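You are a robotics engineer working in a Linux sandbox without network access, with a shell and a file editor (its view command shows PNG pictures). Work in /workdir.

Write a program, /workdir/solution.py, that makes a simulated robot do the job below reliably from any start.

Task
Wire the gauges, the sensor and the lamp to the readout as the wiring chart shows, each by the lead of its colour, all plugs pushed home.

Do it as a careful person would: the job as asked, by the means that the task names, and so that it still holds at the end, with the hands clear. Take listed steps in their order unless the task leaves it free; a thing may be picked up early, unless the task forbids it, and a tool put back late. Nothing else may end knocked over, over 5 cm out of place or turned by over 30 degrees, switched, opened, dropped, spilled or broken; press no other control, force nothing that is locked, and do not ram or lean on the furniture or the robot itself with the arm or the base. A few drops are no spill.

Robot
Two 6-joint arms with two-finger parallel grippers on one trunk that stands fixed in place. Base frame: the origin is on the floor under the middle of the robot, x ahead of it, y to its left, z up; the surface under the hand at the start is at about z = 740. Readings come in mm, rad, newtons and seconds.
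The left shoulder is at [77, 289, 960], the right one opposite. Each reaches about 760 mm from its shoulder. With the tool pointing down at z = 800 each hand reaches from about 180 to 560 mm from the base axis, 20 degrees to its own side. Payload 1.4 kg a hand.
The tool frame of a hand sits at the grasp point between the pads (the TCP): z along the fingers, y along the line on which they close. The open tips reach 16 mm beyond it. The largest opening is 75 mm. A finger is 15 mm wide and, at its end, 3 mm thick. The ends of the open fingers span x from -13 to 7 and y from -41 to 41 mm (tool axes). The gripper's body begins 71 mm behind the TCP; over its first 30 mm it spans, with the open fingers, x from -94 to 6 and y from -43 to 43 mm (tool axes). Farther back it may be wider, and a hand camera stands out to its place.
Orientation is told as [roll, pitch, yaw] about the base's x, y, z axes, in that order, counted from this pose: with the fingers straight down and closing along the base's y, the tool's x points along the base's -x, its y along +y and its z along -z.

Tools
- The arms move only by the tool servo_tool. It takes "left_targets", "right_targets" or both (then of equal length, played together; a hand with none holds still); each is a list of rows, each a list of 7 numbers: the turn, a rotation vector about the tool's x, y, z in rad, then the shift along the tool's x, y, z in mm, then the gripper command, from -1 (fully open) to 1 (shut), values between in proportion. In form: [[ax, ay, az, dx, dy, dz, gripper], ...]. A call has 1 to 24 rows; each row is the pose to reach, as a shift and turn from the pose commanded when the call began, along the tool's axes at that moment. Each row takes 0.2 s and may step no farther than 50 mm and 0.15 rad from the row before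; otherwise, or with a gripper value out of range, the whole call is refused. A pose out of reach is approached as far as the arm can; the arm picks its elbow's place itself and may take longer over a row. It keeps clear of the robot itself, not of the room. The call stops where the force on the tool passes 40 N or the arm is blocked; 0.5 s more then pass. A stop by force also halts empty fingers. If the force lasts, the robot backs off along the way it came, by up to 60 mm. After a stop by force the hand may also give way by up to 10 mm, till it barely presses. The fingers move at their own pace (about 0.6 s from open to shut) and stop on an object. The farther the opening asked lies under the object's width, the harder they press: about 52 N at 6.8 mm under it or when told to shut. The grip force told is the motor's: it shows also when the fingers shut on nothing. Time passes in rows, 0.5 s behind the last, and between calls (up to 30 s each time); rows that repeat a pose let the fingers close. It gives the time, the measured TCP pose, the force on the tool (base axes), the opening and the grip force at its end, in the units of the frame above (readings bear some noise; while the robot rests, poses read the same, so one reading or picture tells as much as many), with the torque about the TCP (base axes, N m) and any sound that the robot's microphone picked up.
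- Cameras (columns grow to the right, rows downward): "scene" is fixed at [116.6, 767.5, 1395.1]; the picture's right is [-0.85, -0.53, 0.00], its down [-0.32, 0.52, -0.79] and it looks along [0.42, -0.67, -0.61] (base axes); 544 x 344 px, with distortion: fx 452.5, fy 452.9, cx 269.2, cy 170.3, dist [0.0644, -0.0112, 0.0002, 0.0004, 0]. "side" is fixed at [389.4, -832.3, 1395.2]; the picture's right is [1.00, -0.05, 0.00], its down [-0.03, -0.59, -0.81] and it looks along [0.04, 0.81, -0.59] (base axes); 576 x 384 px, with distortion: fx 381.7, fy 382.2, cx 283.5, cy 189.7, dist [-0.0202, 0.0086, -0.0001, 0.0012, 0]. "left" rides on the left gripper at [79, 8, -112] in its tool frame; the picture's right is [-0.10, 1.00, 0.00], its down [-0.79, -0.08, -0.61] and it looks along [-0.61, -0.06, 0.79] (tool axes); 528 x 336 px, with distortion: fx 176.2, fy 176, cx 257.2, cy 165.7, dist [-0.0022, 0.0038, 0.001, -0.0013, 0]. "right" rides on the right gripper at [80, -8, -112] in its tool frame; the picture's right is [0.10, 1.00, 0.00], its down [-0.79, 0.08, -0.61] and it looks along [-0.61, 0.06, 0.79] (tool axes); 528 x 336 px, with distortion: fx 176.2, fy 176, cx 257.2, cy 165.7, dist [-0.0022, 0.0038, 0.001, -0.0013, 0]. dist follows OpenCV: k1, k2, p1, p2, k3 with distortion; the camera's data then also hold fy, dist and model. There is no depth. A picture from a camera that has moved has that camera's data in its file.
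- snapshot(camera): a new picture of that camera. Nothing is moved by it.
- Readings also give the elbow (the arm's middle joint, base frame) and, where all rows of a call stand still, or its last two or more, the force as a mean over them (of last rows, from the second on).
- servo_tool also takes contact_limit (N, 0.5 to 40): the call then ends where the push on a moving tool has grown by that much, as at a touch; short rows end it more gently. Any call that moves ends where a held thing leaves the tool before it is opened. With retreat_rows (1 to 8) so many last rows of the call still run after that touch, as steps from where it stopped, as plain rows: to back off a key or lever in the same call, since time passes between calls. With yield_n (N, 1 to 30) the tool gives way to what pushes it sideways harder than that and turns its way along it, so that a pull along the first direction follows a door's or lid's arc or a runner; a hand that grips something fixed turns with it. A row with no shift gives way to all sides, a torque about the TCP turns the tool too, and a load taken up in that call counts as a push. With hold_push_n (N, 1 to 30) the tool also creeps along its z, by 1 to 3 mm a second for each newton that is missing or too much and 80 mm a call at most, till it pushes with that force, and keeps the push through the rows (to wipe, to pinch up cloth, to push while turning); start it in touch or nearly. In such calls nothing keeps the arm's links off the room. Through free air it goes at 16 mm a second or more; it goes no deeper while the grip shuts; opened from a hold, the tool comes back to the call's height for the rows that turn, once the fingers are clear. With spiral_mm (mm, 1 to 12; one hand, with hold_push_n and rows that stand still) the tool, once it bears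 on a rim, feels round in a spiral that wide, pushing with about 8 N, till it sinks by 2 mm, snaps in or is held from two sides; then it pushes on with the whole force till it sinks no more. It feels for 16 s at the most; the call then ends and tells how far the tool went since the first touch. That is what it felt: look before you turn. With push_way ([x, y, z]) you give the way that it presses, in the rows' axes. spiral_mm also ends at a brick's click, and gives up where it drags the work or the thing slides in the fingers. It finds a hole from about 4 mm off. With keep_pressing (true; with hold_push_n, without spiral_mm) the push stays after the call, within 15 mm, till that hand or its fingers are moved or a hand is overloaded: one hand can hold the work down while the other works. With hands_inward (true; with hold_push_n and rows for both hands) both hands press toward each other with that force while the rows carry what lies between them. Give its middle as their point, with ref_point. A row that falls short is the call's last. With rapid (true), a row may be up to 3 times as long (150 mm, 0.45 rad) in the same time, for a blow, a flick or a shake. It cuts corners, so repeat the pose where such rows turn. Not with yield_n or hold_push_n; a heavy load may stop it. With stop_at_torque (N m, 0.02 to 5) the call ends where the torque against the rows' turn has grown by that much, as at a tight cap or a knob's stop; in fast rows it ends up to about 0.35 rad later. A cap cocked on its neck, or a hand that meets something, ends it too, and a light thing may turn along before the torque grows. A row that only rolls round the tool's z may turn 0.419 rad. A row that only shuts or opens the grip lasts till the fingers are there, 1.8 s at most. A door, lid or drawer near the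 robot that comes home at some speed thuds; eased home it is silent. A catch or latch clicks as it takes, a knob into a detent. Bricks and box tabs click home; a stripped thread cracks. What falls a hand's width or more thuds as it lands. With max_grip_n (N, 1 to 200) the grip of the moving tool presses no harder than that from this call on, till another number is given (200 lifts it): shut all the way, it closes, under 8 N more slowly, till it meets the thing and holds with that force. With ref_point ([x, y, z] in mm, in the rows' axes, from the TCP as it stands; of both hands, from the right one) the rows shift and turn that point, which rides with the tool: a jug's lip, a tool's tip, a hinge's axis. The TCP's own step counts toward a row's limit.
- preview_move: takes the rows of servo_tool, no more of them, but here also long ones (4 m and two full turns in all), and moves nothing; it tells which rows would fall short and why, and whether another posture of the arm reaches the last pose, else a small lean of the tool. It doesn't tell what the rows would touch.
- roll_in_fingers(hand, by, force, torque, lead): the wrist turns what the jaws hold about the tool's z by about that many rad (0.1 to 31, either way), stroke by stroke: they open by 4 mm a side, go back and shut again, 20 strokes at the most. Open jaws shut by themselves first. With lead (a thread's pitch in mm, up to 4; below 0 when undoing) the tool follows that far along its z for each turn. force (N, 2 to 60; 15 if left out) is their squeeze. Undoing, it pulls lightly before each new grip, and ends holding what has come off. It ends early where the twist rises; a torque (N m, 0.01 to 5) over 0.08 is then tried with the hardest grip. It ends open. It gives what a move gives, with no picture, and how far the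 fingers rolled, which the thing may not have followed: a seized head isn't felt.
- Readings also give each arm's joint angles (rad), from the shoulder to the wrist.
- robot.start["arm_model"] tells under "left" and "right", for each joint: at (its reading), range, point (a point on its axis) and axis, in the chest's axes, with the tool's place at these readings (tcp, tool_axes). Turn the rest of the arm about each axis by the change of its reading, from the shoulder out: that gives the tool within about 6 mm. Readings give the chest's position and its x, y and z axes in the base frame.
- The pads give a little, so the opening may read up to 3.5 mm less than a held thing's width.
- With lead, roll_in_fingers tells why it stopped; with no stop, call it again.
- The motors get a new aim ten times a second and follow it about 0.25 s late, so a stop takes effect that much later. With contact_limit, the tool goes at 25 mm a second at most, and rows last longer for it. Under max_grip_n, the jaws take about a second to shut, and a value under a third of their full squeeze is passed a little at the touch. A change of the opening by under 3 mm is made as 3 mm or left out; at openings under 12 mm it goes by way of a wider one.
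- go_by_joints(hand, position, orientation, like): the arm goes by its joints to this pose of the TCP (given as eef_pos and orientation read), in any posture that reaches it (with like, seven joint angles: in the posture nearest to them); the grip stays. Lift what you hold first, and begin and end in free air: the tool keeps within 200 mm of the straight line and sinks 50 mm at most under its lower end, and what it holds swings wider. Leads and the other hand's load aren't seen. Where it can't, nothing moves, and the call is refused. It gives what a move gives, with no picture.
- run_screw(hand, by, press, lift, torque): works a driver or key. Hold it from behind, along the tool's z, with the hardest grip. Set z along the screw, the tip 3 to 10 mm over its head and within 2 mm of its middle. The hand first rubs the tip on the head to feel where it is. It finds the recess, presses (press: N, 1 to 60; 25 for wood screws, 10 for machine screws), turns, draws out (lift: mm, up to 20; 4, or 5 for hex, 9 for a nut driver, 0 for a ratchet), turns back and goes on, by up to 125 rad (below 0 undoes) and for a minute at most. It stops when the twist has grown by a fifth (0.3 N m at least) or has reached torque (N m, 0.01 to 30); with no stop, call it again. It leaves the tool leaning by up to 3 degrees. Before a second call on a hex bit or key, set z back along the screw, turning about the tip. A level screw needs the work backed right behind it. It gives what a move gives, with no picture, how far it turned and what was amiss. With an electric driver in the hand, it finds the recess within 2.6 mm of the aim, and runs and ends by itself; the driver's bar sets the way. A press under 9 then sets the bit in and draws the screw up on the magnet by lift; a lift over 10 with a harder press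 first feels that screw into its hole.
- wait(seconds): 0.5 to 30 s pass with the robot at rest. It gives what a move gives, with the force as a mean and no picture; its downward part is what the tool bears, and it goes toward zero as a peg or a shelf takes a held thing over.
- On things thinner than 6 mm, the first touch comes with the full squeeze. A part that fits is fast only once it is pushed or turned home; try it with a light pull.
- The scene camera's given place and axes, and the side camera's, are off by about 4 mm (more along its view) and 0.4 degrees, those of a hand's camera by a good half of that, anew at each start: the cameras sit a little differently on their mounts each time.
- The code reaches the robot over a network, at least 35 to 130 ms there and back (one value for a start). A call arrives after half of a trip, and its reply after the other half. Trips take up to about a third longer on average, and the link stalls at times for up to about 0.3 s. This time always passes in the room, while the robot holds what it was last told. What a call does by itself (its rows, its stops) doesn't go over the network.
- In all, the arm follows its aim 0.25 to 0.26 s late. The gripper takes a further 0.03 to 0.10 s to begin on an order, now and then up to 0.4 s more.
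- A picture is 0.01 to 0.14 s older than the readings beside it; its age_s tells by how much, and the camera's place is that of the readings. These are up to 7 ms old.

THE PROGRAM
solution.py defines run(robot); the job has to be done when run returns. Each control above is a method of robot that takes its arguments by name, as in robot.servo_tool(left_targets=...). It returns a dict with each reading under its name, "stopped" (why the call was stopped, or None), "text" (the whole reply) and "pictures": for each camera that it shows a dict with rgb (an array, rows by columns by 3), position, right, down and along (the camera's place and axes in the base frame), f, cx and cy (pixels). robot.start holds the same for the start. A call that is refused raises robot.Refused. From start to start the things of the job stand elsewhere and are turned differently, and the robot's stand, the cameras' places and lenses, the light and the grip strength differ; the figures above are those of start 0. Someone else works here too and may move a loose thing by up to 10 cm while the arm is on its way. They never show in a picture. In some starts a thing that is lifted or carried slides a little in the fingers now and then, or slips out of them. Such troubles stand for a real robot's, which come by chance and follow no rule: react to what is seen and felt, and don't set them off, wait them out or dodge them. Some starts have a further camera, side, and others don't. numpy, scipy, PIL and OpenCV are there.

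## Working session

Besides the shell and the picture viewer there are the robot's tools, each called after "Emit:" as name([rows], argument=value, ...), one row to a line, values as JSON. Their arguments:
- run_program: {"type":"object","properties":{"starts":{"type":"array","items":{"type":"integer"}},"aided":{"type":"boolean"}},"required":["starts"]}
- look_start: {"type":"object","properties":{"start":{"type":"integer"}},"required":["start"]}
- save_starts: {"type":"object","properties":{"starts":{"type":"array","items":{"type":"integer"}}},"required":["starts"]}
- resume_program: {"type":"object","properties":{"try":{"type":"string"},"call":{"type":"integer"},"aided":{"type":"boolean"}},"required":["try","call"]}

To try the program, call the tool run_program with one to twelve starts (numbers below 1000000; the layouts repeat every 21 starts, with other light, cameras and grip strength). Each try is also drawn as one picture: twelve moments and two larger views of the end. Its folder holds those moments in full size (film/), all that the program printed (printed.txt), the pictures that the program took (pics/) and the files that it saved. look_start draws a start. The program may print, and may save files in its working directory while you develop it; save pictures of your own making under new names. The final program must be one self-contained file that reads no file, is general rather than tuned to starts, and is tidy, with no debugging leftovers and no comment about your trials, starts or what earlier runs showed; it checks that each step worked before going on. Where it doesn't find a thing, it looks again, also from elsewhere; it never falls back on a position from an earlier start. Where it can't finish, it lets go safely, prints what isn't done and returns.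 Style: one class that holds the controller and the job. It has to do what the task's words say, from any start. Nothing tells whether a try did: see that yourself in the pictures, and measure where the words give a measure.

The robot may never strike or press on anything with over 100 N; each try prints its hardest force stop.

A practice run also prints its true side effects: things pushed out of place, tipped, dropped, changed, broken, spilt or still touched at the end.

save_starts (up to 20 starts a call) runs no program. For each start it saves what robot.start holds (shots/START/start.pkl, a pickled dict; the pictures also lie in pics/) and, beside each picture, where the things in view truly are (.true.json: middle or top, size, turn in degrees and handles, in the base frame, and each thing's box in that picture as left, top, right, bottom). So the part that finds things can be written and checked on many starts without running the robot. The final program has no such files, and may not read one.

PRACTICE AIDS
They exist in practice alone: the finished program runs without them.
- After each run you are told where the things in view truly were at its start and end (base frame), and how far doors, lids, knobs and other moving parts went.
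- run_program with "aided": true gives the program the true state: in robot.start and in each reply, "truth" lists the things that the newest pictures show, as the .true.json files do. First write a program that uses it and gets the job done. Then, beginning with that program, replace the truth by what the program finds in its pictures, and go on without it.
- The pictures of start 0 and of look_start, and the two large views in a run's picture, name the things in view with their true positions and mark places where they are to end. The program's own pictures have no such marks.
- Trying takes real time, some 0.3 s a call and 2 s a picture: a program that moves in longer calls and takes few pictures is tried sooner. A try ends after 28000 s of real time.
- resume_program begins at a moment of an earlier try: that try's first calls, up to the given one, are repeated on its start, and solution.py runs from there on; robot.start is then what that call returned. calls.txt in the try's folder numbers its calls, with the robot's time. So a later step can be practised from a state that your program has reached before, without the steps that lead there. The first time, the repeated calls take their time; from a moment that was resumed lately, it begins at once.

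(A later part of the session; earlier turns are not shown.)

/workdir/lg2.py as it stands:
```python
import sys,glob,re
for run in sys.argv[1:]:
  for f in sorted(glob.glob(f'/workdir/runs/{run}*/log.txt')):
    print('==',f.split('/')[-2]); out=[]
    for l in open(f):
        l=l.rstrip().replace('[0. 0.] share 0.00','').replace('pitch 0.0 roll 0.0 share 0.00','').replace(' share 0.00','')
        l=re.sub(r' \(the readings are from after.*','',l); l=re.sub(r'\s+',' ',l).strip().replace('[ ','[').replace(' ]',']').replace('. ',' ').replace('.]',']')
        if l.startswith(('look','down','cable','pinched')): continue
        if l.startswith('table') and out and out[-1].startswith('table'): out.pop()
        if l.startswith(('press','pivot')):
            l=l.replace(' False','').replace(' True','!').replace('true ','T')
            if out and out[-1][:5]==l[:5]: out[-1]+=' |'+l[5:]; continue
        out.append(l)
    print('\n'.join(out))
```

```bash
cd /workdir; sed -n 420,847p src/30_job.py; cat src/40_run.py
```

```text
        plug, tool = self.close_in(hand, plug, way)
        plug, roll = unrolled(plug), np.copysign(REGRIP_ROLL, roll_of(plug))
        rolled = [shift(0, 0, 1.5) @ plug @ turn([0, 0, angle]) @ inverse(plug) @ tool
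                  for angle in (roll, -roll)]
        regrips = [goal for goal in rolled if self.room(hand, [goal], opening) > 0]
        regrips.append(shift(0, 0, 4.5) @ tool)
        while True:
            held = inverse(self.where(hand)) @ plug
            self.grip(hand, 0)
            if self.width(hand) < FLAT_WIDTH or not regrips:
                break
            self.grip(hand, opening)
            self.glide(hand, regrips.pop(0))
        if not self.holds_plug(hand):
            raise Trouble(f"the fingers missed the {self.colour} plug")
        self.lift(hand, held)
        return bool(regrips)

    def holds_plug(self, hand):
        return PLUG_WIDTHS[0] < self.width(hand) < PLUG_WIDTHS[1]

    def lift(self, hand, held):
        self.held[hand] = squared(held)
        self.maps[self.colour][:] = 0
        self.loose = []
        self.glide(hand, shift(0, 0, 40) @ self.where(hand))

    def pinch(self, hand, spot, length, way):
        """Take a lead by its cable, this far from a plug, at a spot that is given like a lying plug."""
        self.opening[hand] = opening_for(way)
        self.travel(hand, shift(0, 0, HOVER) @ self.grasp_pose(spot, *way))
        for height in (25, 10):
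            score, spot = find_cable(self.look_at_table(hand), self.colour, spot)
            alike = [other for other in CABLE_WAYS if abs(wrap(other[1] - way[1])) < 40]
            way = score > 0.3 and self.plan_grasp(hand, spot, [way, *alike], 0)
            if not way:
                raise Trouble(f"the {self.colour} lead is not where it can be taken")
            tool, self.opening[hand] = self.grasp_pose(spot, *way), opening_for(way)
            self.glide(hand, shift(0, 0, height) @ tool, step=10)
        for height in range(4, -17, -3):
            self.glide(hand, shift(0, 0, height) @ tool, pressing=True)
            if self.where(hand)[2, 3] - tool[2, 3] > height + 2.2:
                break
        self.grip(hand, 0)
        if not THINNEST < self.width(hand) < 9:
            raise Trouble(f"the fingers missed the {self.colour} lead")
        ahead = lying_plug(*tool[:2, 3], heading_of(tool) - 180 * (abs(way[1]) > 90))
        self.lift(hand, inverse(tool) @ ahead @ shift(0, 0, min(length, 130)))
        return False

    def easy_lie(self, hand, place):
        """The best place for a plug of the lead in work, and its easiest heading at this place."""
        side = SIDE[hand]
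        if self.tether is None:
            return np.array([120, side * 290]), side * 15
        y = self.tether[1]
        return np.array([80, y + side * 200]), bearing(place - (-30, y + side * 70))

    def plan_rest(self, hand):
        """The tool's pose to lay the held plug in a free place, where it can be taken from behind."""
        gaps, held, side = self.gaps(1), self.held[hand], SIDE[hand]
        shoulder = self.chain[hand].points[0]
        flip = 180 * (pin_angle(held) > 45)
        slope = np.radians(0 if flip else max(0, pin_angle(held) + 42))
        laid = (shift(min(0, 5 - 30 * np.sin(slope)), 0, 0) @ turn([0, slope, 0])
                @ turn([0, 0, np.radians(flip)]) @ inverse(held))
        options = []
        for x, y in product(range(20, 221, 25), range(170, 471, 25)):
            place = np.array([x, side * y])
            best, easy = self.easy_lie(hand, place)
            cost = (0.15 * np.linalg.norm(place - best)
                    + sum(max(0, 50 - np.linalg.norm(place - other[:2, 3])) for other in self.rests))
            for roll in range(-90, 91, 15):
                if abs(wrap(roll + flip)) > 105:
                    continue
                plug = lying_plug(*place, bearing(place - shoulder[:2]) + roll)
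                line = carry(plug, [(0, 0, z) for z in (-140, -40, -20, 0, 20, 50)])
                free = at_places(gaps, line[1:-1])
                options.append((cost + 4 * max(0, 32 - free[1:].min()) + max(0, 15 - free[0])
                                + 0.5 * max(0, abs(wrap(heading_of(plug) - easy)) - 15)
                                + 1.5 * max(0, 50 - off_housings(line[3:]).min())
                                + max(0, TABLE[0] + 30 - line[0, 0])
                                + 3 * max(0, 35 - self.spare_lead(plug @ laid, held)), plug))
        options.sort(key=lambda option: option[0])
        fit = self.fit_ways()[0]
        for way, swing, count in ((fit, 15, 60), (fit, 0, 120), (FROM_BEHIND[1], 0, 400)):
            for _, plug in options[:count]:
                tools = (self.grasp_pose(plug, *way), plug @ laid)
                swung = [self.grasp_pose(plug, way[0], yaw) for yaw in (swing, -swing)]
                if (self.room(hand, [*tools, *(shift(0, 0, 90) @ tool for tool in tools)], 40) > 6
                        and self.room(hand, swung, GRASP_OPENING) > 1):
                    self.rests.append(plug)
                    return plug @ laid
        raise Trouble(f"there is no place to lay the {self.colour} plug")

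    def put_down(self, hand):
        """Lay the held lead out; a plug that dangles from its cable is drawn straight."""
        tool, place = self.plan_rest(hand), self.rests[-1][:2, 3]
        if self.tether is None:
            self.hoist(hand, place)
        if self.holds_plug(hand):
            self.travel(hand, shift(0, 0, 30) @ tool)
            self.loose = self.rests[-1:]
        else:
            way = place - tool[:2, 3]
            with suppress(Trouble):
                self.travel(hand, shift(*way, np.linalg.norm(way) + 20) @ tool)
            self.glide(hand, shift(0, 0, 30) @ tool)
        self.look(hand)
        self.glide(hand, shift(0, 0, 1) @ tool, step=10)
        self.let_go(hand, GRASP_OPENING)
        self.glide(hand, shift(0, 0, 40) @ tool)

    def let_go(self, hand, opening):
        self.held[hand] = None
        self.grip(hand, opening)

    def fit_ways(self):
        return FOR_DEVICE if self.target in DEVICE_SOCKETS else FOR_READOUT

    def picks(self, hand):
        """The ways to pick up a loose plug, the best first, as (ready, action, arguments).

        A lead keeps its bend, so it is best taken first by the plug from which it bends outward.
        Its second plug has to point outward, or the cable would loop.
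        """
        gaps, side, choices = self.gaps(0), SIDE[hand], []
        for plug in self.loose:
            inward = self.tether is None and side * bend_of(plug, self.maps[self.colour]) < 0
            cost = 10 * inward + max(0, 25 - at_places(gaps, plug[:3, 3]))
            choices += [(cost + extra, plug, ways) for extra, ways in
                        ((0, self.fit_ways()), (4, FROM_BEHIND), (8, FROM_AHEAD), (25, ASKEW))]
        for _, plug, ways in sorted(choices, key=lambda choice: choice[0]):
            way = self.plan_grasp(hand, plug, ways, 8 if ways is ASKEW else 3)
            if way:
                untwisted = self.tether is None or -25 < side * heading_of(plug) < 110
                yield ways is self.fit_ways() and untwisted, self.pick, (plug, way)

    def pinches(self, hand):
        """The ways to take the lead in work by its cable, the nearest to a loose plug first."""
        gaps, choices = self.gaps(0), []
        plugs = self.loose or [lying_plug(*self.easy_lie(hand, np.zeros(2))[0], 0)]
        for spot in cable_spots(self.maps[self.colour]):
            plug = min(plugs, key=lambda other: apart(other, spot))
            if spot[:3, 2] @ (plug - spot)[:3, 3] < 0:
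                spot = spot @ turn([np.pi, 0, 0])
            length = apart(plug, spot)
            span = 0 if self.tether is None else np.linalg.norm(spot[:3, 3] - self.tether)
            if span and carry(inverse(spot), plug[:3, 3])[2] < 0.85 * length:
                length = max(length, LEAD_SPAN - span)
            if apart(plug, spot) > 35 and max(span, length) < LEAD_SPAN and at_places(gaps, spot[:3, 3]) > 12:
                choices.append((length, spot))
        for margin, (length, spot) in product((6, 1), sorted(choices, key=lambda choice: choice[0])[:24]):
            way = self.plan_grasp(hand, spot, CABLE_WAYS, margin)
            if way:
                yield False, self.pinch, (spot, length, way)

    def options(self, hand, count):
        return list(islice(itertools.chain(self.picks(hand), self.pinches(hand)), count))

    def fetch(self, hand, failures):
        """Take a loose plug so that it can go in, or else lay it better; tells which was done.

        After failures, it looks from elsewhere and passes over the options that seemed best.
        """
        skip = (failures + 1) // 3
        if failures > 1 or not (self.loose and self.options(hand, 1)):
            for _ in self.survey(hand, failures // 2):
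                if len(self.loose) > (self.tether is None) and self.options(hand, 1):
                    break
        options = self.options(hand, skip + 1)
        if not options:
            raise Trouble(f"no {self.colour} plug is found within reach")
        ready, action, arguments = options[skip % len(options)]
        if action(hand, *arguments) and ready:
            if abs(pin_angle(self.held[hand]) + 92 - self.fit_ways()[0][0]) < 9:
                return True
        self.put_down(hand)
        return False

    # ------------------------------------------------------------ plugging in

    def check_held(self, hand):
        """Measure the plug's pose in the fingers anew; gives the line of sight to it."""
        view = self.look(hand).moved(inverse(self.where(hand)))
        if not self.holds_plug(hand):
            raise Trouble(f"the {self.colour} plug has slipped out")
        held, clear = find_held(view, self.colour, self.held[hand])
        if clear > 2:
            self.held[hand] = held
        return unit((held[:3, 3] - view.eye) * (1, 0, 1))

    def room_to_plug(self, hand, socket):
        tools = [socket @ shift(0, 0, z) @ inverse(self.held[hand]) for z in (-16, -55)]
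        return np.clip(self.room(hand, tools, RELEASE_OPENING), -1, 10)

    def plan_socket(self, hand, name):
        """The socket's frame, turned about its axis and leant a little to give the arm room.

        At the readout the slack hangs in the hand's heading, so that should not point at its other end.
        """
        headings, crosswise = np.zeros(1), 0
        if name in READOUT_SOCKETS:
            headings = SIDE[hand] * np.arange(-195, 111, 5)
            crosswise = np.minimum(np.abs(wrap(headings - bearing(self.tether - SOCKETS[name]))), 50) / 5
        for lean in (0, 3, -3):
            frames = [shift(SOCKETS[name]) @ turn([0, 0, np.radians(heading)])
                      @ pose(socket_frame(name)[:3, :3]) @ turn([0, np.radians(lean), 0])
                      for heading in headings]
            rooms = np.array([self.room_to_plug(hand, frame) for frame in frames])
            rating = (rooms + np.convolve(rooms, np.ones(5) / 10)[2:-2] + crosswise
                      - 15 * (SIDE[hand] * headings < -90))
            if rooms.max() > ROOM_TO_PLUG:
                return frames[np.argmax(np.where(rooms > ROOM_TO_PLUG, rating, -np.inf))]
        raise Trouble(f"there is no room for the {hand} hand at socket {name}")

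    def pin_goal(self, hand, socket, place):
        """The tool's pose that has the pin's tip at a place in the socket's frame."""
        return socket @ shift(place) @ inverse(self.held[hand] @ pin_tip(self.colour))

    def pin_place(self, hand, socket):
        tool = nudge(self.where(hand), FLEX * difference(self.read(hand), self.aim[hand]))
        return (inverse(socket) @ tool @ self.held[hand] @ pin_tip(self.colour))[:3, 3]

    def press(self, hand, socket, spot, force, rocking=0):
        """Push the pin on at a spot, rocking it round the socket's mouth; gives its depth."""
        depth = max(self.pin_place(hand, socket)[2], -1) + 1.2 * np.sign(force + 0.1)
        around = np.linspace(0, 2 * np.pi, 6, endpoint=False) if rocking else []
        leans = [(rocking * np.cos(a), rocking * np.sin(a), 0) for a in around] + [(0, 0, 0)]
        self.bear(hand, [self.pin_goal(hand, socket @ turn(lean), (*spot, depth)) for lean in leans],
                  socket[:3, 3], force * socket[:3, 2])
        return self.pin_place(hand, socket)[2]

    def probe(self, hand, socket, spot):
        """How deep the pin goes at this spot under a light push."""
        for depth in (-8, -4):
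            self.glide(hand, self.pin_goal(hand, socket, (*spot, depth)))
        for force in (0, 2):
            depth = self.press(hand, socket, spot, force)
        for _ in range(8):
            before, depth = depth, self.press(hand, socket, spot, 4)
            if depth < before + 0.7:
                break
        return self.press(hand, socket, spot, 6)

    def back_off(self, hand, socket, depth):
        """Take the push off the pin and draw it back to this depth."""
        place = (*self.pin_place(hand, socket)[:2], depth)
        self.bear(hand, [self.pin_goal(hand, socket, place)], socket[:3, 3], np.zeros(3))

    def approach(self, hand, socket):
        """Bring the pin before the socket; at the readout, so that the slack stays behind."""
        goal = self.pin_goal(hand, socket, (0, 0, -30))
        offsets = (55, 40, 25) if self.target in READOUT_SOCKETS else ()
        for start in (shift(x, 0, 0) @ goal for x in offsets):
            if self.room(hand, [start, *between(start, goal, 20, 1)], 16) > 8:
                self.travel(hand, start)
                return self.glide(hand, goal)
        return self.travel(hand, goal)

    def line_up(self, hand, socket):
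        """See where the plug sits in the fingers, and feel how far off the housing's face is.

        Tells whether both agree and leave the hand room.
        """
        self.check_held(hand)
        self.glide(hand, self.pin_goal(hand, socket, (0, 0, -14)))
        sight = self.check_held(hand)
        short = self.probe(hand, socket, BESIDE)
        self.back_off(hand, socket, min(short, 8) - 6)
        if abs(short) > 9:
            return False
        self.held[hand] = squared(shift(-short * sight / (sight @ self.held[hand][:3, 2]))
                                  @ self.held[hand])
        if abs(self.held[hand][0, 3] - GRIP_POINT[0]) > 6:
            raise Trouble(f"the {self.colour} plug sits badly in the fingers")
        return self.room_to_plug(hand, socket) > 0.5

    def push_home(self, hand, socket, spot):
        """Push harder and harder while the pin goes in; gives its depth under a light push."""
        for force in PUSHES:
            depth = self.press(hand, socket, spot, force, ROCKING)
            if "snap" in self.heard or self.reading["stopped"] or not 1.5 + force / 20 < depth < 22:
                break
        if "snap" in self.heard:
            self.press(hand, socket, spot, 20, ROCKING / 2)
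        depth = self.press(hand, socket, spot, 6, ROCKING / 2)
        self.press(hand, socket, spot, 0)
        return depth

    def draw_out(self, hand, socket, spot):
        for force in (2, 5, *PUSHES):
            if self.press(hand, socket, spot, -force, ROCKING) < 0:
                break
        self.heard.clear()

    def sweep(self, hand, socket, way):
        """Wipe cables from round a socket of the readout with the pin, forward or backward."""
        down = self.pin_goal(hand, socket, (0, 0, 0))
        line = unit(np.array([2 * way, SIDE[hand]]))
        for start, end in ((-20, 26), (-20, 18), (-14, 18), (-14, 12)):
            stroke = [shift(*s * line, z) @ down for s, z in ((start, 20), (start, 0), (end, 0), (0, 0))]
            if self.room(hand, stroke, 16) > 0:
                self.glide(hand, *stroke, step=6)
                break

    def seat(self, hand, socket, sweeps):
        """Feel for the socket and push the plug in; tells whether it is home, else it is out again.

        A plug that sticks on the way, or snaps but springs back, has a cable under it.
        """
        for spot in SEARCH:
            if self.probe(hand, socket, spot) > 1.2:
                spot = self.pin_place(hand, socket)[:2]
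                self.heard.discard("snap")
                depth = self.push_home(hand, socket, spot)
                snapped = "snap" in self.heard
                if snapped and depth > PIN_LENGTH[self.colour] - self.leeway:
                    return True
                if snapped or depth > 4:
                    self.leeway += 0.3 * snapped
                    self.draw_out(hand, socket, spot)
                    self.back_off(hand, socket, -20)
                    if not sweeps:
                        return False
                    socket = socket @ shift(*spot, 0)
                    self.sweep(hand, socket, sweeps[0])
                    return self.seat(hand, socket, sweeps[1:])
            self.back_off(hand, socket, -6)
        return False

    def insert(self, hand):
        """Put the held plug into the socket in work and let go."""
        if self.tether is None:
            self.hoist(hand, SOCKETS[self.target][:2])
        for _ in range(2):
            socket = self.plan_socket(hand, self.target)
            self.approach(hand, socket)
            if "pop" in self.heard:
                raise Trouble("a plug has come out")
            if self.line_up(hand, socket) and self.seat(hand, socket, () if self.tether is None else (1, -1)):
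                break
            self.glide(hand, self.pin_goal(hand, socket, (0, 0, -30)))
        else:
            raise Trouble(f"the {self.colour} plug did not go home")
        self.let_go(hand, RELEASE_OPENING)
        self.seated[self.target] = self.colour
        for back in (30, 22, 14):
            away = [shift(0, 0, height) @ self.where(hand) @ shift(0, 0, -back) for height in (15, 60)]
            if self.room(hand, away, RELEASE_OPENING) > 1:
                break
        self.glide(hand, *away)

    # ------------------------------------------------------------ the job

    def inspect(self):
        """Look whether the plugs that were put in are still there, and strike off those that are not."""
        shares = {name: [] for name in self.seated}
        for hand in HANDS:
            self.park(hand)
        for hand in HANDS:
            with suppress(Trouble):
                for _ in self.tour(hand, CHECKPOINTS):
                    view = self.look(hand)
                    for name, colour in self.seated.items():
                        shares[name].append(seated_share(view, name, colour))
            self.park(hand)
        for name, seen in shares.items():
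            if max((share for share in seen if share is not None), default=1) < 0.15:
                print(f"The {self.seated.pop(name)} plug has come out at {name}.")
        self.heard.clear()

    def recover(self, hand):
        """Lay down whatever the hand still holds, and lift the hand clear."""
        with suppress(Trouble):
            if self.held[hand] is not None:
                self.put_down(hand)
        if self.opening[hand] == 0:
            self.let_go(hand, GRASP_OPENING)

    def park(self, hand):
        goal = tool_pose((-60, SIDE[hand] * 420, 200), SIDE[hand] * 10)
        self.opening[hand] = GRASP_OPENING
        for _ in range(3):
            with suppress(Trouble):
                if apart(self.where(hand), goal) > 30:
                    self.travel(hand, goal)
                return
            with suppress(Trouble):
                self.glide(hand, shift(0, 0, 30) @ self.where(hand))

    def wire_lead(self, hand, colour, device, socket):
        """Plug a lead in at its instrument and then at the readout."""
        self.colour, self.target = colour, None
        for _ in range(ATTEMPTS):
            empty = [name for name in (device, socket) if name not in self.seated]
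            if not empty:
                return
            if empty[0] != self.target:
                self.target, other = empty[0], socket if empty[0] == device else device
                self.tether = carry(socket_frame(other), (0, 0, -44)) if other in self.seated else None
                failures, self.leeway, self.loose, self.rests = 0, 2.5, [], []
            try:
                if self.fetch(hand, failures):
                    self.insert(hand)
                failures = 0
            except Trouble as trouble:
                print(f"Trying again: {trouble}.")
                failures = 0 if self.held[hand] is not None else failures + 1
                self.loose = trouble.plugs
                self.recover(hand)
            if "pop" in self.heard:
                self.inspect()

    def wire(self):
        for hand in HANDS:
            self.look(hand)
            self.park(hand)
        for _ in range(2):
            for hand in HANDS:
                for lead in WIRING[hand]:
                    self.wire_lead(hand, *lead)
                self.park(hand)
            self.inspect()
            if len(self.seated) == len(SOCKETS):
                break
        empty = [name for name in SOCKETS if name not in self.seated]
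        print(f"Not done: no plug is in at {', '.join(empty)}." if empty else "All plugs are home.")


def run(robot):
    Wiring(robot).wire()
```

```bash
cd /workdir; cat harness.py; cat stub.py; cat lg3.py; cat sheet.py; cat t63.py
```

```text
"""Development wrapper: logs, overlays, states for resuming."""
import inspect, re, pickle, os, glob, numpy as np, cv2, time
import wiring
from wiring import *
import builtins
LOG=[None]
def print(*a):
    if LOG[0] is None: builtins.print(*a)
    else: builtins.print(*a,file=LOG[0],flush=True)
wiring.print=print
np.set_printoptions(precision=1,suppress=True,linewidth=220)
LAST={}
def tap(name):
    f=getattr(wiring,name)
    def g(*a,**k): LAST[name]=r=f(*a,**k); return r
    setattr(wiring,name,g)
for n in ('register','find_held','find_plugs','find_cable'): tap(n)
def overlay(view,k=2,extra=(),edges=True):
    im=cv2.resize((255*(view.rgb/255)**.75).astype(np.uint8),None,fx=k,fy=k,interpolation=cv2.INTER_CUBIC)
    def dots(P,c):
        for u in (view.project(P)+.5)*k-.5:
            if np.isfinite(u).all() and abs(u).max()<5000: cv2.circle(im,tuple(int(round(x*16)) for x in u),12,c,-1,cv2.LINE_AA,4)
    if edges:
        P=bench_edges(view)[0]
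        if len(P): dots(P,(255,0,255))
        dots(np.array([p for p in SOCKETS.values() if (p-view.eye)@view.frame[:3,2]>20]).reshape(-1,3),(0,255,0))
    for plug in extra:
        dots(carry(plug,box_outline(np.zeros(3),PLUG_HALF,PLUG_ROUNDING,carry(inverse(plug),view.eye),3)[0]),(0,255,255)); dots(carry(plug,[(0,0,z) for z in (18,22,26,30)]),(255,255,0))
    return im
class Enough(Exception): pass
LIMIT=[1e9]
class Spy:
    def __init__(s,robot,job): s._r=robot; s._j=job; s.start=robot.start; s.Refused=robot.Refused; s.n=0; s.truth=None
    def __getattr__(s,name):
        f=getattr(s._r,name)
        def call(**kw):
            r=f(**kw); s.n+=1; s.truth=r.get('truth')
            m=re.search(r'heard[^\n]*',r['text'])
            if m: print('   SOUND',s.n,m[0][:70])
            if r.get('stopped'): print('   STOP',s.n,r['stopped'])
            elif 'out of reach' in r['text']: print('   REACH',s.n)
            s._j.watch()
            if r.get('t',0)>LIMIT[0]: print('TIME LIMIT'); raise Enough
            return r
        return call
def lie(p): return '%s h%.0f'%(p[:2,3].round(),heading_of(p))
def hd(p): return '%s a%.0f'%(p[[0,2],3],pin_angle(p))
class Dev(Wiring):
    def __init__(s,robot,state=None):
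        spy=Spy(robot,s); s.k=0; LOG[0]=open('log.txt','w')
        if state:
            s.__dict__.update(pickle.load(open(glob.glob(f'/workdir/runs/{state[0]}*/state_{state[1]}.pkl')[0],'rb'))); s.robot=spy; spy.n=s.calls
        else: super().__init__(spy); pickle.dump(robot.start,open('start.pkl','wb'))
    def mark(s,name):
        s.calls=s.robot.n
        if name.endswith('held') and os.path.exists(f'state_{name}.pkl'): name+=str(s.calls)
        print('MARK',name,'call',s.calls,'t',s.reading['t'],'look',s.k)
        d={k:v for k,v in s.__dict__.items() if k not in('robot','last','raw')}; d['reading']={k:v for k,v in s.reading.items() if k!='pictures'}
        pickle.dump(d,open(f'state_{name}.pkl','wb'))
    def place(s,hand,picture):
        tool=s.where(hand); view=super().place(hand,picture); c,_,backing=LAST['register']; corr=difference(c@tool,tool)
        s.k+=1; s.last=view
        print(f'  look {s.k} {hand} call {s.robot.n} backing',round(backing),'corr',corr[:3],np.degrees(corr[3:]),s.versus(hand))
        v=replace(view,rgb=view.rgb.astype(np.uint8),blocked=view.blocked.astype(np.uint8))
        pickle.dump(dict(view=v,raw={k:x for k,x in picture.items() if k!='rgb'},reading={k:x for k,x in s.reading.items() if k!='pictures'},hand=hand,tool=s.where(hand),read=s.read(hand),held=s.held[hand],truth=s.truth(),colour=s.colour,mount=s.mounting[hand],width=s.width(hand),seated=dict(s.seated)),open(f'look_{s.k:03d}.pkl','wb'))
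        return view
    def truth(s):
        if not s.robot.truth: return []
        O=pickle.load(open('/workdir/O.pkl','rb'))[int(os.getcwd().split('start')[-1].split('_')[0])%21]
        return [(t['name'],np.array(t['centre'])-(*O[:2],740),t['yaw'],t['tilt']) for t in s.robot.truth if t['name'].endswith('plug')]
    def versus(s,hand):
        T=s.truth()
        if not T or s.held[hand] is None: return ''
        P=s.where(hand)@s.held[hand]; t=min(T,key=lambda t:np.linalg.norm(t[1]-P[:3,3]))
        mid=(PIN_LENGTH[t[0].split()[0]]-12)/2
        return 'T-e %s tilt %d/%.0f'%((carry(inverse(P),t[1])-(0,0,mid)).round(1),t[3],np.degrees(np.arccos(abs(P[2,2]))))
    def survey(s,hand,first):
        for _ in super().survey(hand,first):
            print('  survey',s.k,*['%.2f %s;'%(c,lie(p)) for c,p in LAST['find_plugs']]); yield
    def pick(s,hand,plug,way):
        print('  PICK',lie(plug),way,'t',s.reading['t']); r=super().pick(hand,plug,way); print('  held',s.k,r,'w',s.width(hand),hd(s.held[hand]),s.versus(hand)); return r
    def close_in(s,hand,plug,way):
        r=super().close_in(hand,plug,way); print('  closed roll %.0f pitch %.0f bend %.0f'%(roll_of(r[0]),np.degrees(np.arcsin(-r[0][2,2])),bend_of(plug,s.maps[s.colour]))); return r
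    def tour(s,hand,vps):
        for _ in super().tour(hand,vps):
            yield
            if vps is CHECKPOINTS: print('  inspect',s.k,{n[:4]:round(float(x),1) for n,c in s.seated.items() if (x:=seated_share(s.last,n,c)) is not None})
    def sweep(s,hand,socket,way):
        print('  SWEEP',way); super().sweep(hand,socket,way)
    def pinch(s,hand,spot,length,way):
        print('  PINCH len %.0f'%length,'at',lie(spot),way); super().pinch(hand,spot,length,way); print('  held',s.k,'w',s.width(hand)); return False
    def plan_rest(s,hand):
        t=super().plan_rest(hand); print('  REST',lie(t@s.held[hand])); return t
    def check_held(s,hand,*a):
        r=super().check_held(hand,*a); print('  check',s.k,'clear %.1f w'%LAST['find_held'][1],s.width(hand),hd(LAST['find_held'][0]),s.versus(hand)); return r
    def plan_socket(s,hand,name):
        s.mark(f'{name}_held'); f=super().plan_socket(hand,name); print('  socket',name,'heading %.0f'%heading_of(f),'lean %.0f'%np.degrees(np.arccos(min(1,f[:3,2]@socket_frame(name)[:3,2])))); return f
    def grip(s,hand,opening,*a):
        super().grip(hand,opening,*a)
        if opening==0: print('  grip w',s.width(hand))
    def watch(s):
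        T=s.truth(); W=s.__dict__.setdefault('watched',{})
        for name,c in s.seated.items():
            fr=socket_frame(name); C=[t for t in T if t[0].startswith(c)]
            if not C: continue
            t=min(C,key=lambda t:np.linalg.norm(t[1]-carry(fr,(0,0,-16))))
            p=np.r_[carry(inverse(fr),t[1])+(0,0,16-(PIN_LENGTH[c]-12)/2),t[3]/3]
            if np.linalg.norm(p[:3])>60: continue
            if name not in W or np.abs(W[name]-p).max()>1.2:
                W[name]=p; print('  WATCH',s.robot.n,name,p[:3].round(),t[3],[f.function for f in inspect.stack(0)[3:9] if f.filename.endswith('wiring.py')])
    def line_up(s,hand,socket):
        r=super().line_up(hand,socket); print('  lined',r,hd(s.held[hand]),s.versus(hand)); return r
    def plan_landing(s,hand,place):
        r=super().plan_landing(hand,place); print('  landing',r); return r
    def fetch(s,hand,failures):
        s.mark(f'fetch{s.robot.n}'); return super().fetch(hand,failures)
    def insert(s,hand):
        try: super().insert(hand)
        finally:
            if s.target in s.seated: s.mark(f'{s.target}_done'); print('DONE',s.target,'t',s.reading['t'])
    def seat(s,hand,socket,*a):
        s.heard.discard('snap'); r=super().seat(hand,socket,*a); s.heard.discard('snap'); return r
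    def let_go(s,hand,opening):
        if opening==RELEASE_OPENING and getattr(s,'target',None): s.seated[s.target]=s.colour; s.watch()
        super().let_go(hand,opening)
    def press(s,hand,socket,spot,force,*a):
        r=super().press(hand,socket,spot,force,*a)
        T=[t for t in s.truth() if t[0].startswith(s.colour)]; tr=''
        if T:
            t=min(T,key=lambda t:np.linalg.norm(t[1]-socket[:3,3])); tr='true %s %d'%((carry(inverse(socket),t[1])+(0,0,16+PIN_LENGTH[s.colour]-(PIN_LENGTH[s.colour]-12)/2)).round(),t[3])
        if abs(force)>4 or 'snap' in s.heard: print('  press',force,s.pin_place(hand,socket).round(1),'F',(s.reading[hand+'_ft_force']@socket[:3,:3]).round(),'snap' in s.reading['text'],tr)
        return r
def pivoted(held,angle):
    P=np.array([-5,0,2.5]); return shift(P)@turn([0,np.radians(angle-pin_angle(held)),0])@shift(-P)@held
def getlook(run,k):
    d=pickle.load(open(glob.glob(f'/workdir/runs/{run}*/look_{k:03d}.pkl')[0],'rb')); v=d['view']; d['view']=replace(v,rgb=v.rgb.astype(np.float32),blocked=v.blocked.astype(np.float32))
    for c in hand_hulls(d['width']): d['view'].cover(carry(d['tool'],c))
    return d
import sys; sys.path.insert(0,'/workdir')
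from harness import *
def run(robot):
    LIMIT[0]=1500
    with suppress(Enough): Dev(robot).wire()
import sys,glob,re
for f in sorted(glob.glob(f'/workdir/runs/{sys.argv[1]}*/log.txt')):
    out=[]
    for l in open(f):
        l=l.strip()
        if l.startswith('DONE'): out.append('[%s %.0f]'%(l[5:9].strip(' t'),float(l.split()[-1])))
        elif l.startswith('Trying'): out.append('<'+re.sub(r'the (\w+ )?(plug|lead|hand) ','',l[14:-1])[:28]+'>')
        elif l.startswith('REST'): out.append('r')
        elif l.startswith(('PINCH','SWEEP','STOP','REACH','TIME')): out.append(l[:5])
        elif l.startswith('SOUND') and 'snap' not in l: out.append(l.split('heard:')[-1].strip()[:12].upper())
        elif l.startswith(('All','Not','The ')): out.append(l)
        elif l.startswith('held') and 'False' in l: out.append('edge')
        elif l.startswith('lined False'): out.append('lineX')
    print(f.split('/')[-2][4:],' '.join(out))
import sys; from harness import *; import util
run=sys.argv[1]; ks=[int(x) for x in sys.argv[2].split(',')]; k=float(sys.argv[3]) if len(sys.argv)>3 else 1.5; crop=int(sys.argv[4]) if len(sys.argv)>4 else 0
ims=[]
for n in ks:
    d=getlook(run,n); ex=[] if d['held'] is None else [d['tool']@d['held']]
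    im=overlay(d['view'],k,ex if len(sys.argv)<6 else [],len(sys.argv)<6)
    if crop: im=im[int((160-crop)*k):int((160+crop)*k),int((257-crop)*k):int((257+crop)*k)]
    ims.append(util.lab(im[::-1,::-1],n))
util.save('a',util.grid(ims,max(1,min(len(ims),1600//ims[0].shape[1]))))
import sys; from harness import *
run=sys.argv[1]
for k in eval(sys.argv[2]):
    d=pickle.load(open(glob.glob(f'runs/{run}*/look_{k:03d}.pkl')[0],'rb'))
    print(k,'t',d['reading']['t'],'tool',d['tool'][:3,3].round(),[(t[1].round(),t[2],t[3]) for t in d['truth'] if t[0].startswith(d['colour'])])
```

```bash
cd /workdir; python lg3.py 037; python lg2.py 037_start24 | grep -vE "^(check|grip|MARK|WATCH|press|SOUND.*snap|landing)" | cut -c1-130 | awk '/DONE 2/{f=1} f' | head -120
```

```text
start22 [micr 75] r [3 165] [heig 237] [2 294] PINCH <the fingers missed the black> r [sens 491] [TRIG 550] [ring 623] [1 688] r [lamp 798] [OUT 858] All plugs are home.
start24 r [micr 105] [3 160] [heig 227] [2 283] PINCH r [sens 400] <is not where it was> r <is not where it was> <is not where it was> <is not where it was> <is not where it was> PINCH <the fingers missed the black> <is not where it was> <is not where it was> PINCH <the fingers missed the black> PINCH r <is not where it was> <is not where it was> r <is not where it was> <is not where it was> <is not where it was> <is not where it was> r <is not where it was> <there is no room round the b> PINCH r r [ring 910] lineX <did not go home> r [1 1094] [lamp 1170] [OUT 1230] r POP The orange plug has come out at OUT. <is not where it was> <the fingers missed the black> PINCH r PINCH r POP TIME 
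start25 [micr 110] [3 170] [heig 242] r <is not where it was> [2 332] <the fingers missed the black> r [sens 467] POP SWEEP [TRIG 558] [ring 636] [1 700] [lamp 780] [OUT 844] All plugs are home.
start26 [micr 75] [3 135] [heig 209] r <is not where it was> [2 312] r <is not where it was> [sens 430] [TRIG 487] r [ring 594] r [1 675] [lamp 761] [OUT 821] All plugs are home.
start27 <there is no room round the r> r [micr 121] [3 179] [heig 250] r <is not where it was> [2 357] r [sens 475] SWEEP [TRIG 567] [ring 646] r [1 753] <there is no room round the o> r [lamp 875] [OUT 939] All plugs are home.
start28 [micr 78] r <there is no room round the r> r [3 208] [heig 281] [2 342] r <is not where it was> [sens 487] [TRIG 547] r STOP  [ring 658] <there is no room round the b> r <there is no room round the b> r <is not where it was> r <is not where it was> r <there is no room round the b> r <is not where it was> r <there is no room round the b> r <there is no room round the b> r <there is no room round the b> r <there is no room round the b> r <is not where it was> r [lamp 1094] SWEEP SWEEP [OUT 1216] r <there is no room round the b> r <is not where it was> r <there is no room round the b> r <there is no room round the b> PINCH r POP The orange plug has come out at lamp. <is not where it was> r <is not where it was> TIME 
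start29 r [micr 107] [3 184] [heig 253] [2 310] [sens 381] SWEEP [TRIG 469] [ring 537] r [1 627] [lamp 700] [OUT 762] All plugs are home.
start30 [micr 79] STOP  [3 141] r [heig 248] [2 307] r <is not where it was> [sens 429] [TRIG 486] [ring 560] PINCH r POP r [1 710] <there is no room round the o> r [lamp 830] [OUT 892] All plugs are home.
start31 [micr 79] [3 137] [heig 207] [2 264] PINCH r <has slipped out> r [sens 418] [TRIG 477] r [ring 612] r [1 704] [lamp 783] POP SWEEP SWEEP STOP  REACH [OUT 917] All plugs are home.
start32 [micr 96] <there is no room for at sock> r <there is no room round the r> r <is not where it was> [3 224] r [heig 334] [2 396] [sens 474] [TRIG 532] [ring 606] r [1 702] [lamp 779] [OUT 841] All plugs are home.
start35 r [micr 122] [3 183] [heig 257] [2 328] [sens 409] POP SWEEP POP SWEEP [TRIG 528] STOP  lineX <there is no room for at sock> REACH <sits badly in the fingers> r [ring 746] r [1 839] [lamp 918] [OUT 984] All plugs are home.
start36 r [micr 111] [3 166] [heig 233] r POP STOP  The yellow plug has come out at height gauge. [heig 363] r <is not where it was> r STOP  <was stopped on its way> r POP The yellow plug has come out at height gauge. [heig 530] r <is not where it was> <sits badly in the fingers> r [2 672] PINCH r [sens 790] r <is not where it was> r <is not where it was> r <is not where it was> r <is not where it was> r <there is no room round the b> r <is not where it was> r <there is no room round the b> r <is not where it was> <is not where it was> r <is not where it was> [TRIG 1193] r [ring 1301] r [1 1387] [lamp 1457] TIME 
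DONE 2 t 283.0
survey 36
survey 37 0.88 [218 -353] h99; 0.78 [297 -338] h114;
PINCH len 37 at [230 -388] h90 (44, -135)
held 39 w 2.5
REST [95 -245] h88
survey 41 0.85 [35 -402] h-123; 0.79 [102 -258] h-48;
PICK [35 -402] h-123 (35, 0) t 338.7
closed roll 1 pitch -1 bend -5
held 45 True w 15.0 [-5.1 16] a-56 T-e [0.4 -4.6 -0.9] tilt 90/89
socket sensor heading -0 lean 0
lined True [-3.5 14] a-57 T-e [0.7 0.3 -3.7] tilt 88/90
DONE sensor t 399.5
survey 48 0.84 [29 -182] h99;
PICK [29 -182] h99 (47, 0) t 403.4
Trying again: the black plug is not where it was.
survey 50 0.89 [28 -182] h96;
PICK [28 -182] h96 (47, 0) t 419.4
closed roll 23 pitch 19 bend -16
held 54 True w 14.8 [-3.8 18.7] a-43 T-e [3.4 4.8 -1.4] tilt 71/71
REST [45 -370] h-79
PICK [45 -370] h-79 (47, 0) t 451.8
Trying again: the black plug is not where it was.
survey 57 0.77 [46 -317] h-36;
PICK [46 -317] h-36 (47, 0) t 459.2
Trying again: the black plug is not where it was.
survey 59 0.80 [46 -317] h-39;
PICK [46 -317] h-39 (25, 0) t 472.6
Trying again: the black plug is not where it was.
survey 61 0.82 [46 -317] h-36;
PICK [46 -317] h-36 (25, 0) t 484.8
Trying again: the black plug is not where it was.
survey 63 0.55 [173 -100] h-132;
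PINCH len 92 at [88 -135] h30 (20, 0)
Trying again: the fingers missed the black lead.
survey 66
survey 67 0.54 [43 -316] h-123;
PICK [43 -316] h-123 (20, 25) t 528.1
Trying again: the black plug is not where it was.
survey 69 0.58 [42 -314] h-111; 0.55 [210 -114] h-27;
PICK [42 -314] h-111 (20, 25) t 540.5
Trying again: the black plug is not where it was.
survey 71 0.53 [205 -112] h-36;
PINCH len 110 at [108 -162] h20 (20, 0)
Trying again: the fingers missed the black lead.
survey 74 0.54 [43 -315] h-123; 0.50 [209 -115] h-27;
PINCH len 71 at [-28 -315] h-90 (20, 0)
held 76 w 1.7
REST [120 -345] h-58
survey 78 0.78 [93 -202] h63;
PICK [93 -202] h63 (47, 0) t 608.1
Trying again: the black plug is not where it was.
survey 80 0.81 [93 -201] h66;
PICK [93 -201] h66 (47, 0) t 622.1
Trying again: the black plug is not where it was.
survey 82 0.76 [91 -200] h60;
PICK [91 -200] h60 (25, 0) t 634.7
closed roll -0 pitch 25 bend 39
held 86 True w 15.0 [-8.5 13.8] a-65 T-e [0.5 3.2 -2.7] tilt 65/65
REST [45 -420] h-101
PICK [45 -420] h-101 (47, 0) t 664.2
Trying again: the black plug is not where it was.
survey 89
survey 90 0.80 [55 -317] h-21;
PICK [55 -317] h-21 (47, 0) t 679.3
Trying again: the black plug is not where it was.
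survey 92 0.79 [56 -317] h-21;
PICK [56 -317] h-21 (25, 0) t 691.9
Trying again: the black plug is not where it was.
survey 94 0.80 [54 -317] h-21;
PICK [54 -317] h-21 (25, 0) t 702.7
Trying again: the black plug is not where it was.
survey 96
survey 97
survey 98 0.80 [55 -312] h-39;
PICK [55 -312] h-39 (25, 0) t 729.1
closed roll -6 pitch 15 bend 65
held 102 True w 15.0 [-7.9 16] a-65 T-e [-0.8 -0.6 -5.7] tilt 78/75
REST [220 -345] h-11
PICK [220 -345] h-11 (47, 0) t 757.5
Trying again: the black plug is not where it was.
survey 105 0.61 [204 -293] h27;
PICK [204 -293] h27 (47, 0) t 766.9
Trying again: there is no room round the black plug.
survey 108 0.81 [203 -295] h33;
PINCH len 96 at [122 -332] h-40 (20, 0)
held 110 w 2.7
REST [220 -395] h-46
survey 112 0.89 [79 -291] h96; 0.82 [140 -279] h105;
PICK [79 -291] h96 (25, 0) t 810.8
closed roll -0 pitch -1 bend -39
held 116 True w 15.0 [-5.9 16.1] a-66 T-e [1.3 4.1 1.8] tilt 91/89
REST [120 -345] h-28
PICK [120 -345] h-28 (40, 0) t 849.4
closed roll 0 pitch 4 bend 0
held 121 True w 15.0 [-5.5 16.6] a-50 T-e [1.3 -2 -5.7] tilt 85/86
socket ring gauge heading -0 lean 0
lined True [-4.8 15.5] a-49 T-e [1.3 -2 -2.5] tilt 90/90
DONE ring gauge t 910.4
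survey 124 0.82 [83 -292] h-48;
PICK [83 -292] h-48 (47, 0) t 914.7
closed roll 22 pitch 2 bend 10
held 128 True w 15.2 [-3.2 16.8] a-43 T-e [1.3 -3.2 1.3] tilt 76/88
socket 1 heading 150 lean 0
lined False [-6.9 11.5] a-52 T-e [3.4 3.1 4.1] tilt 21/1
socket 1 heading 135 lean 0
lined True [-7.1 13] a-49 T-e [3.8 2.9 3.5] tilt 18/0
Trying again: the blue plug did not go home.
REST [95 -320] h-56
PICK [95 -320] h-56 (47, 0) t 1036.8
closed roll 5 pitch -0 bend 0
held 137 True w 15.0 [-2.2 17.5] a-43 T-e [0.8 -1.4 -3.1] tilt 88/90
socket 1 heading 150 lean 0
lined True [-2.2 17.2] a-44 T-e [-3.5 2.6 3.1] tilt 1/0
DONE 1 t 1094.0
survey 140 0.95 [6 -167] h93; 0.67 [-69 -174] h90;
PICK [-69 -174] h90 (40, 0) t 1102.7
closed roll 1 pitch -1 bend -40
held 144 True w 15.0 [-4.1 15.6] a-50 T-e [1.2 3.2 -0.9] tilt 90/89
socket lamp heading -0 lean 0
```

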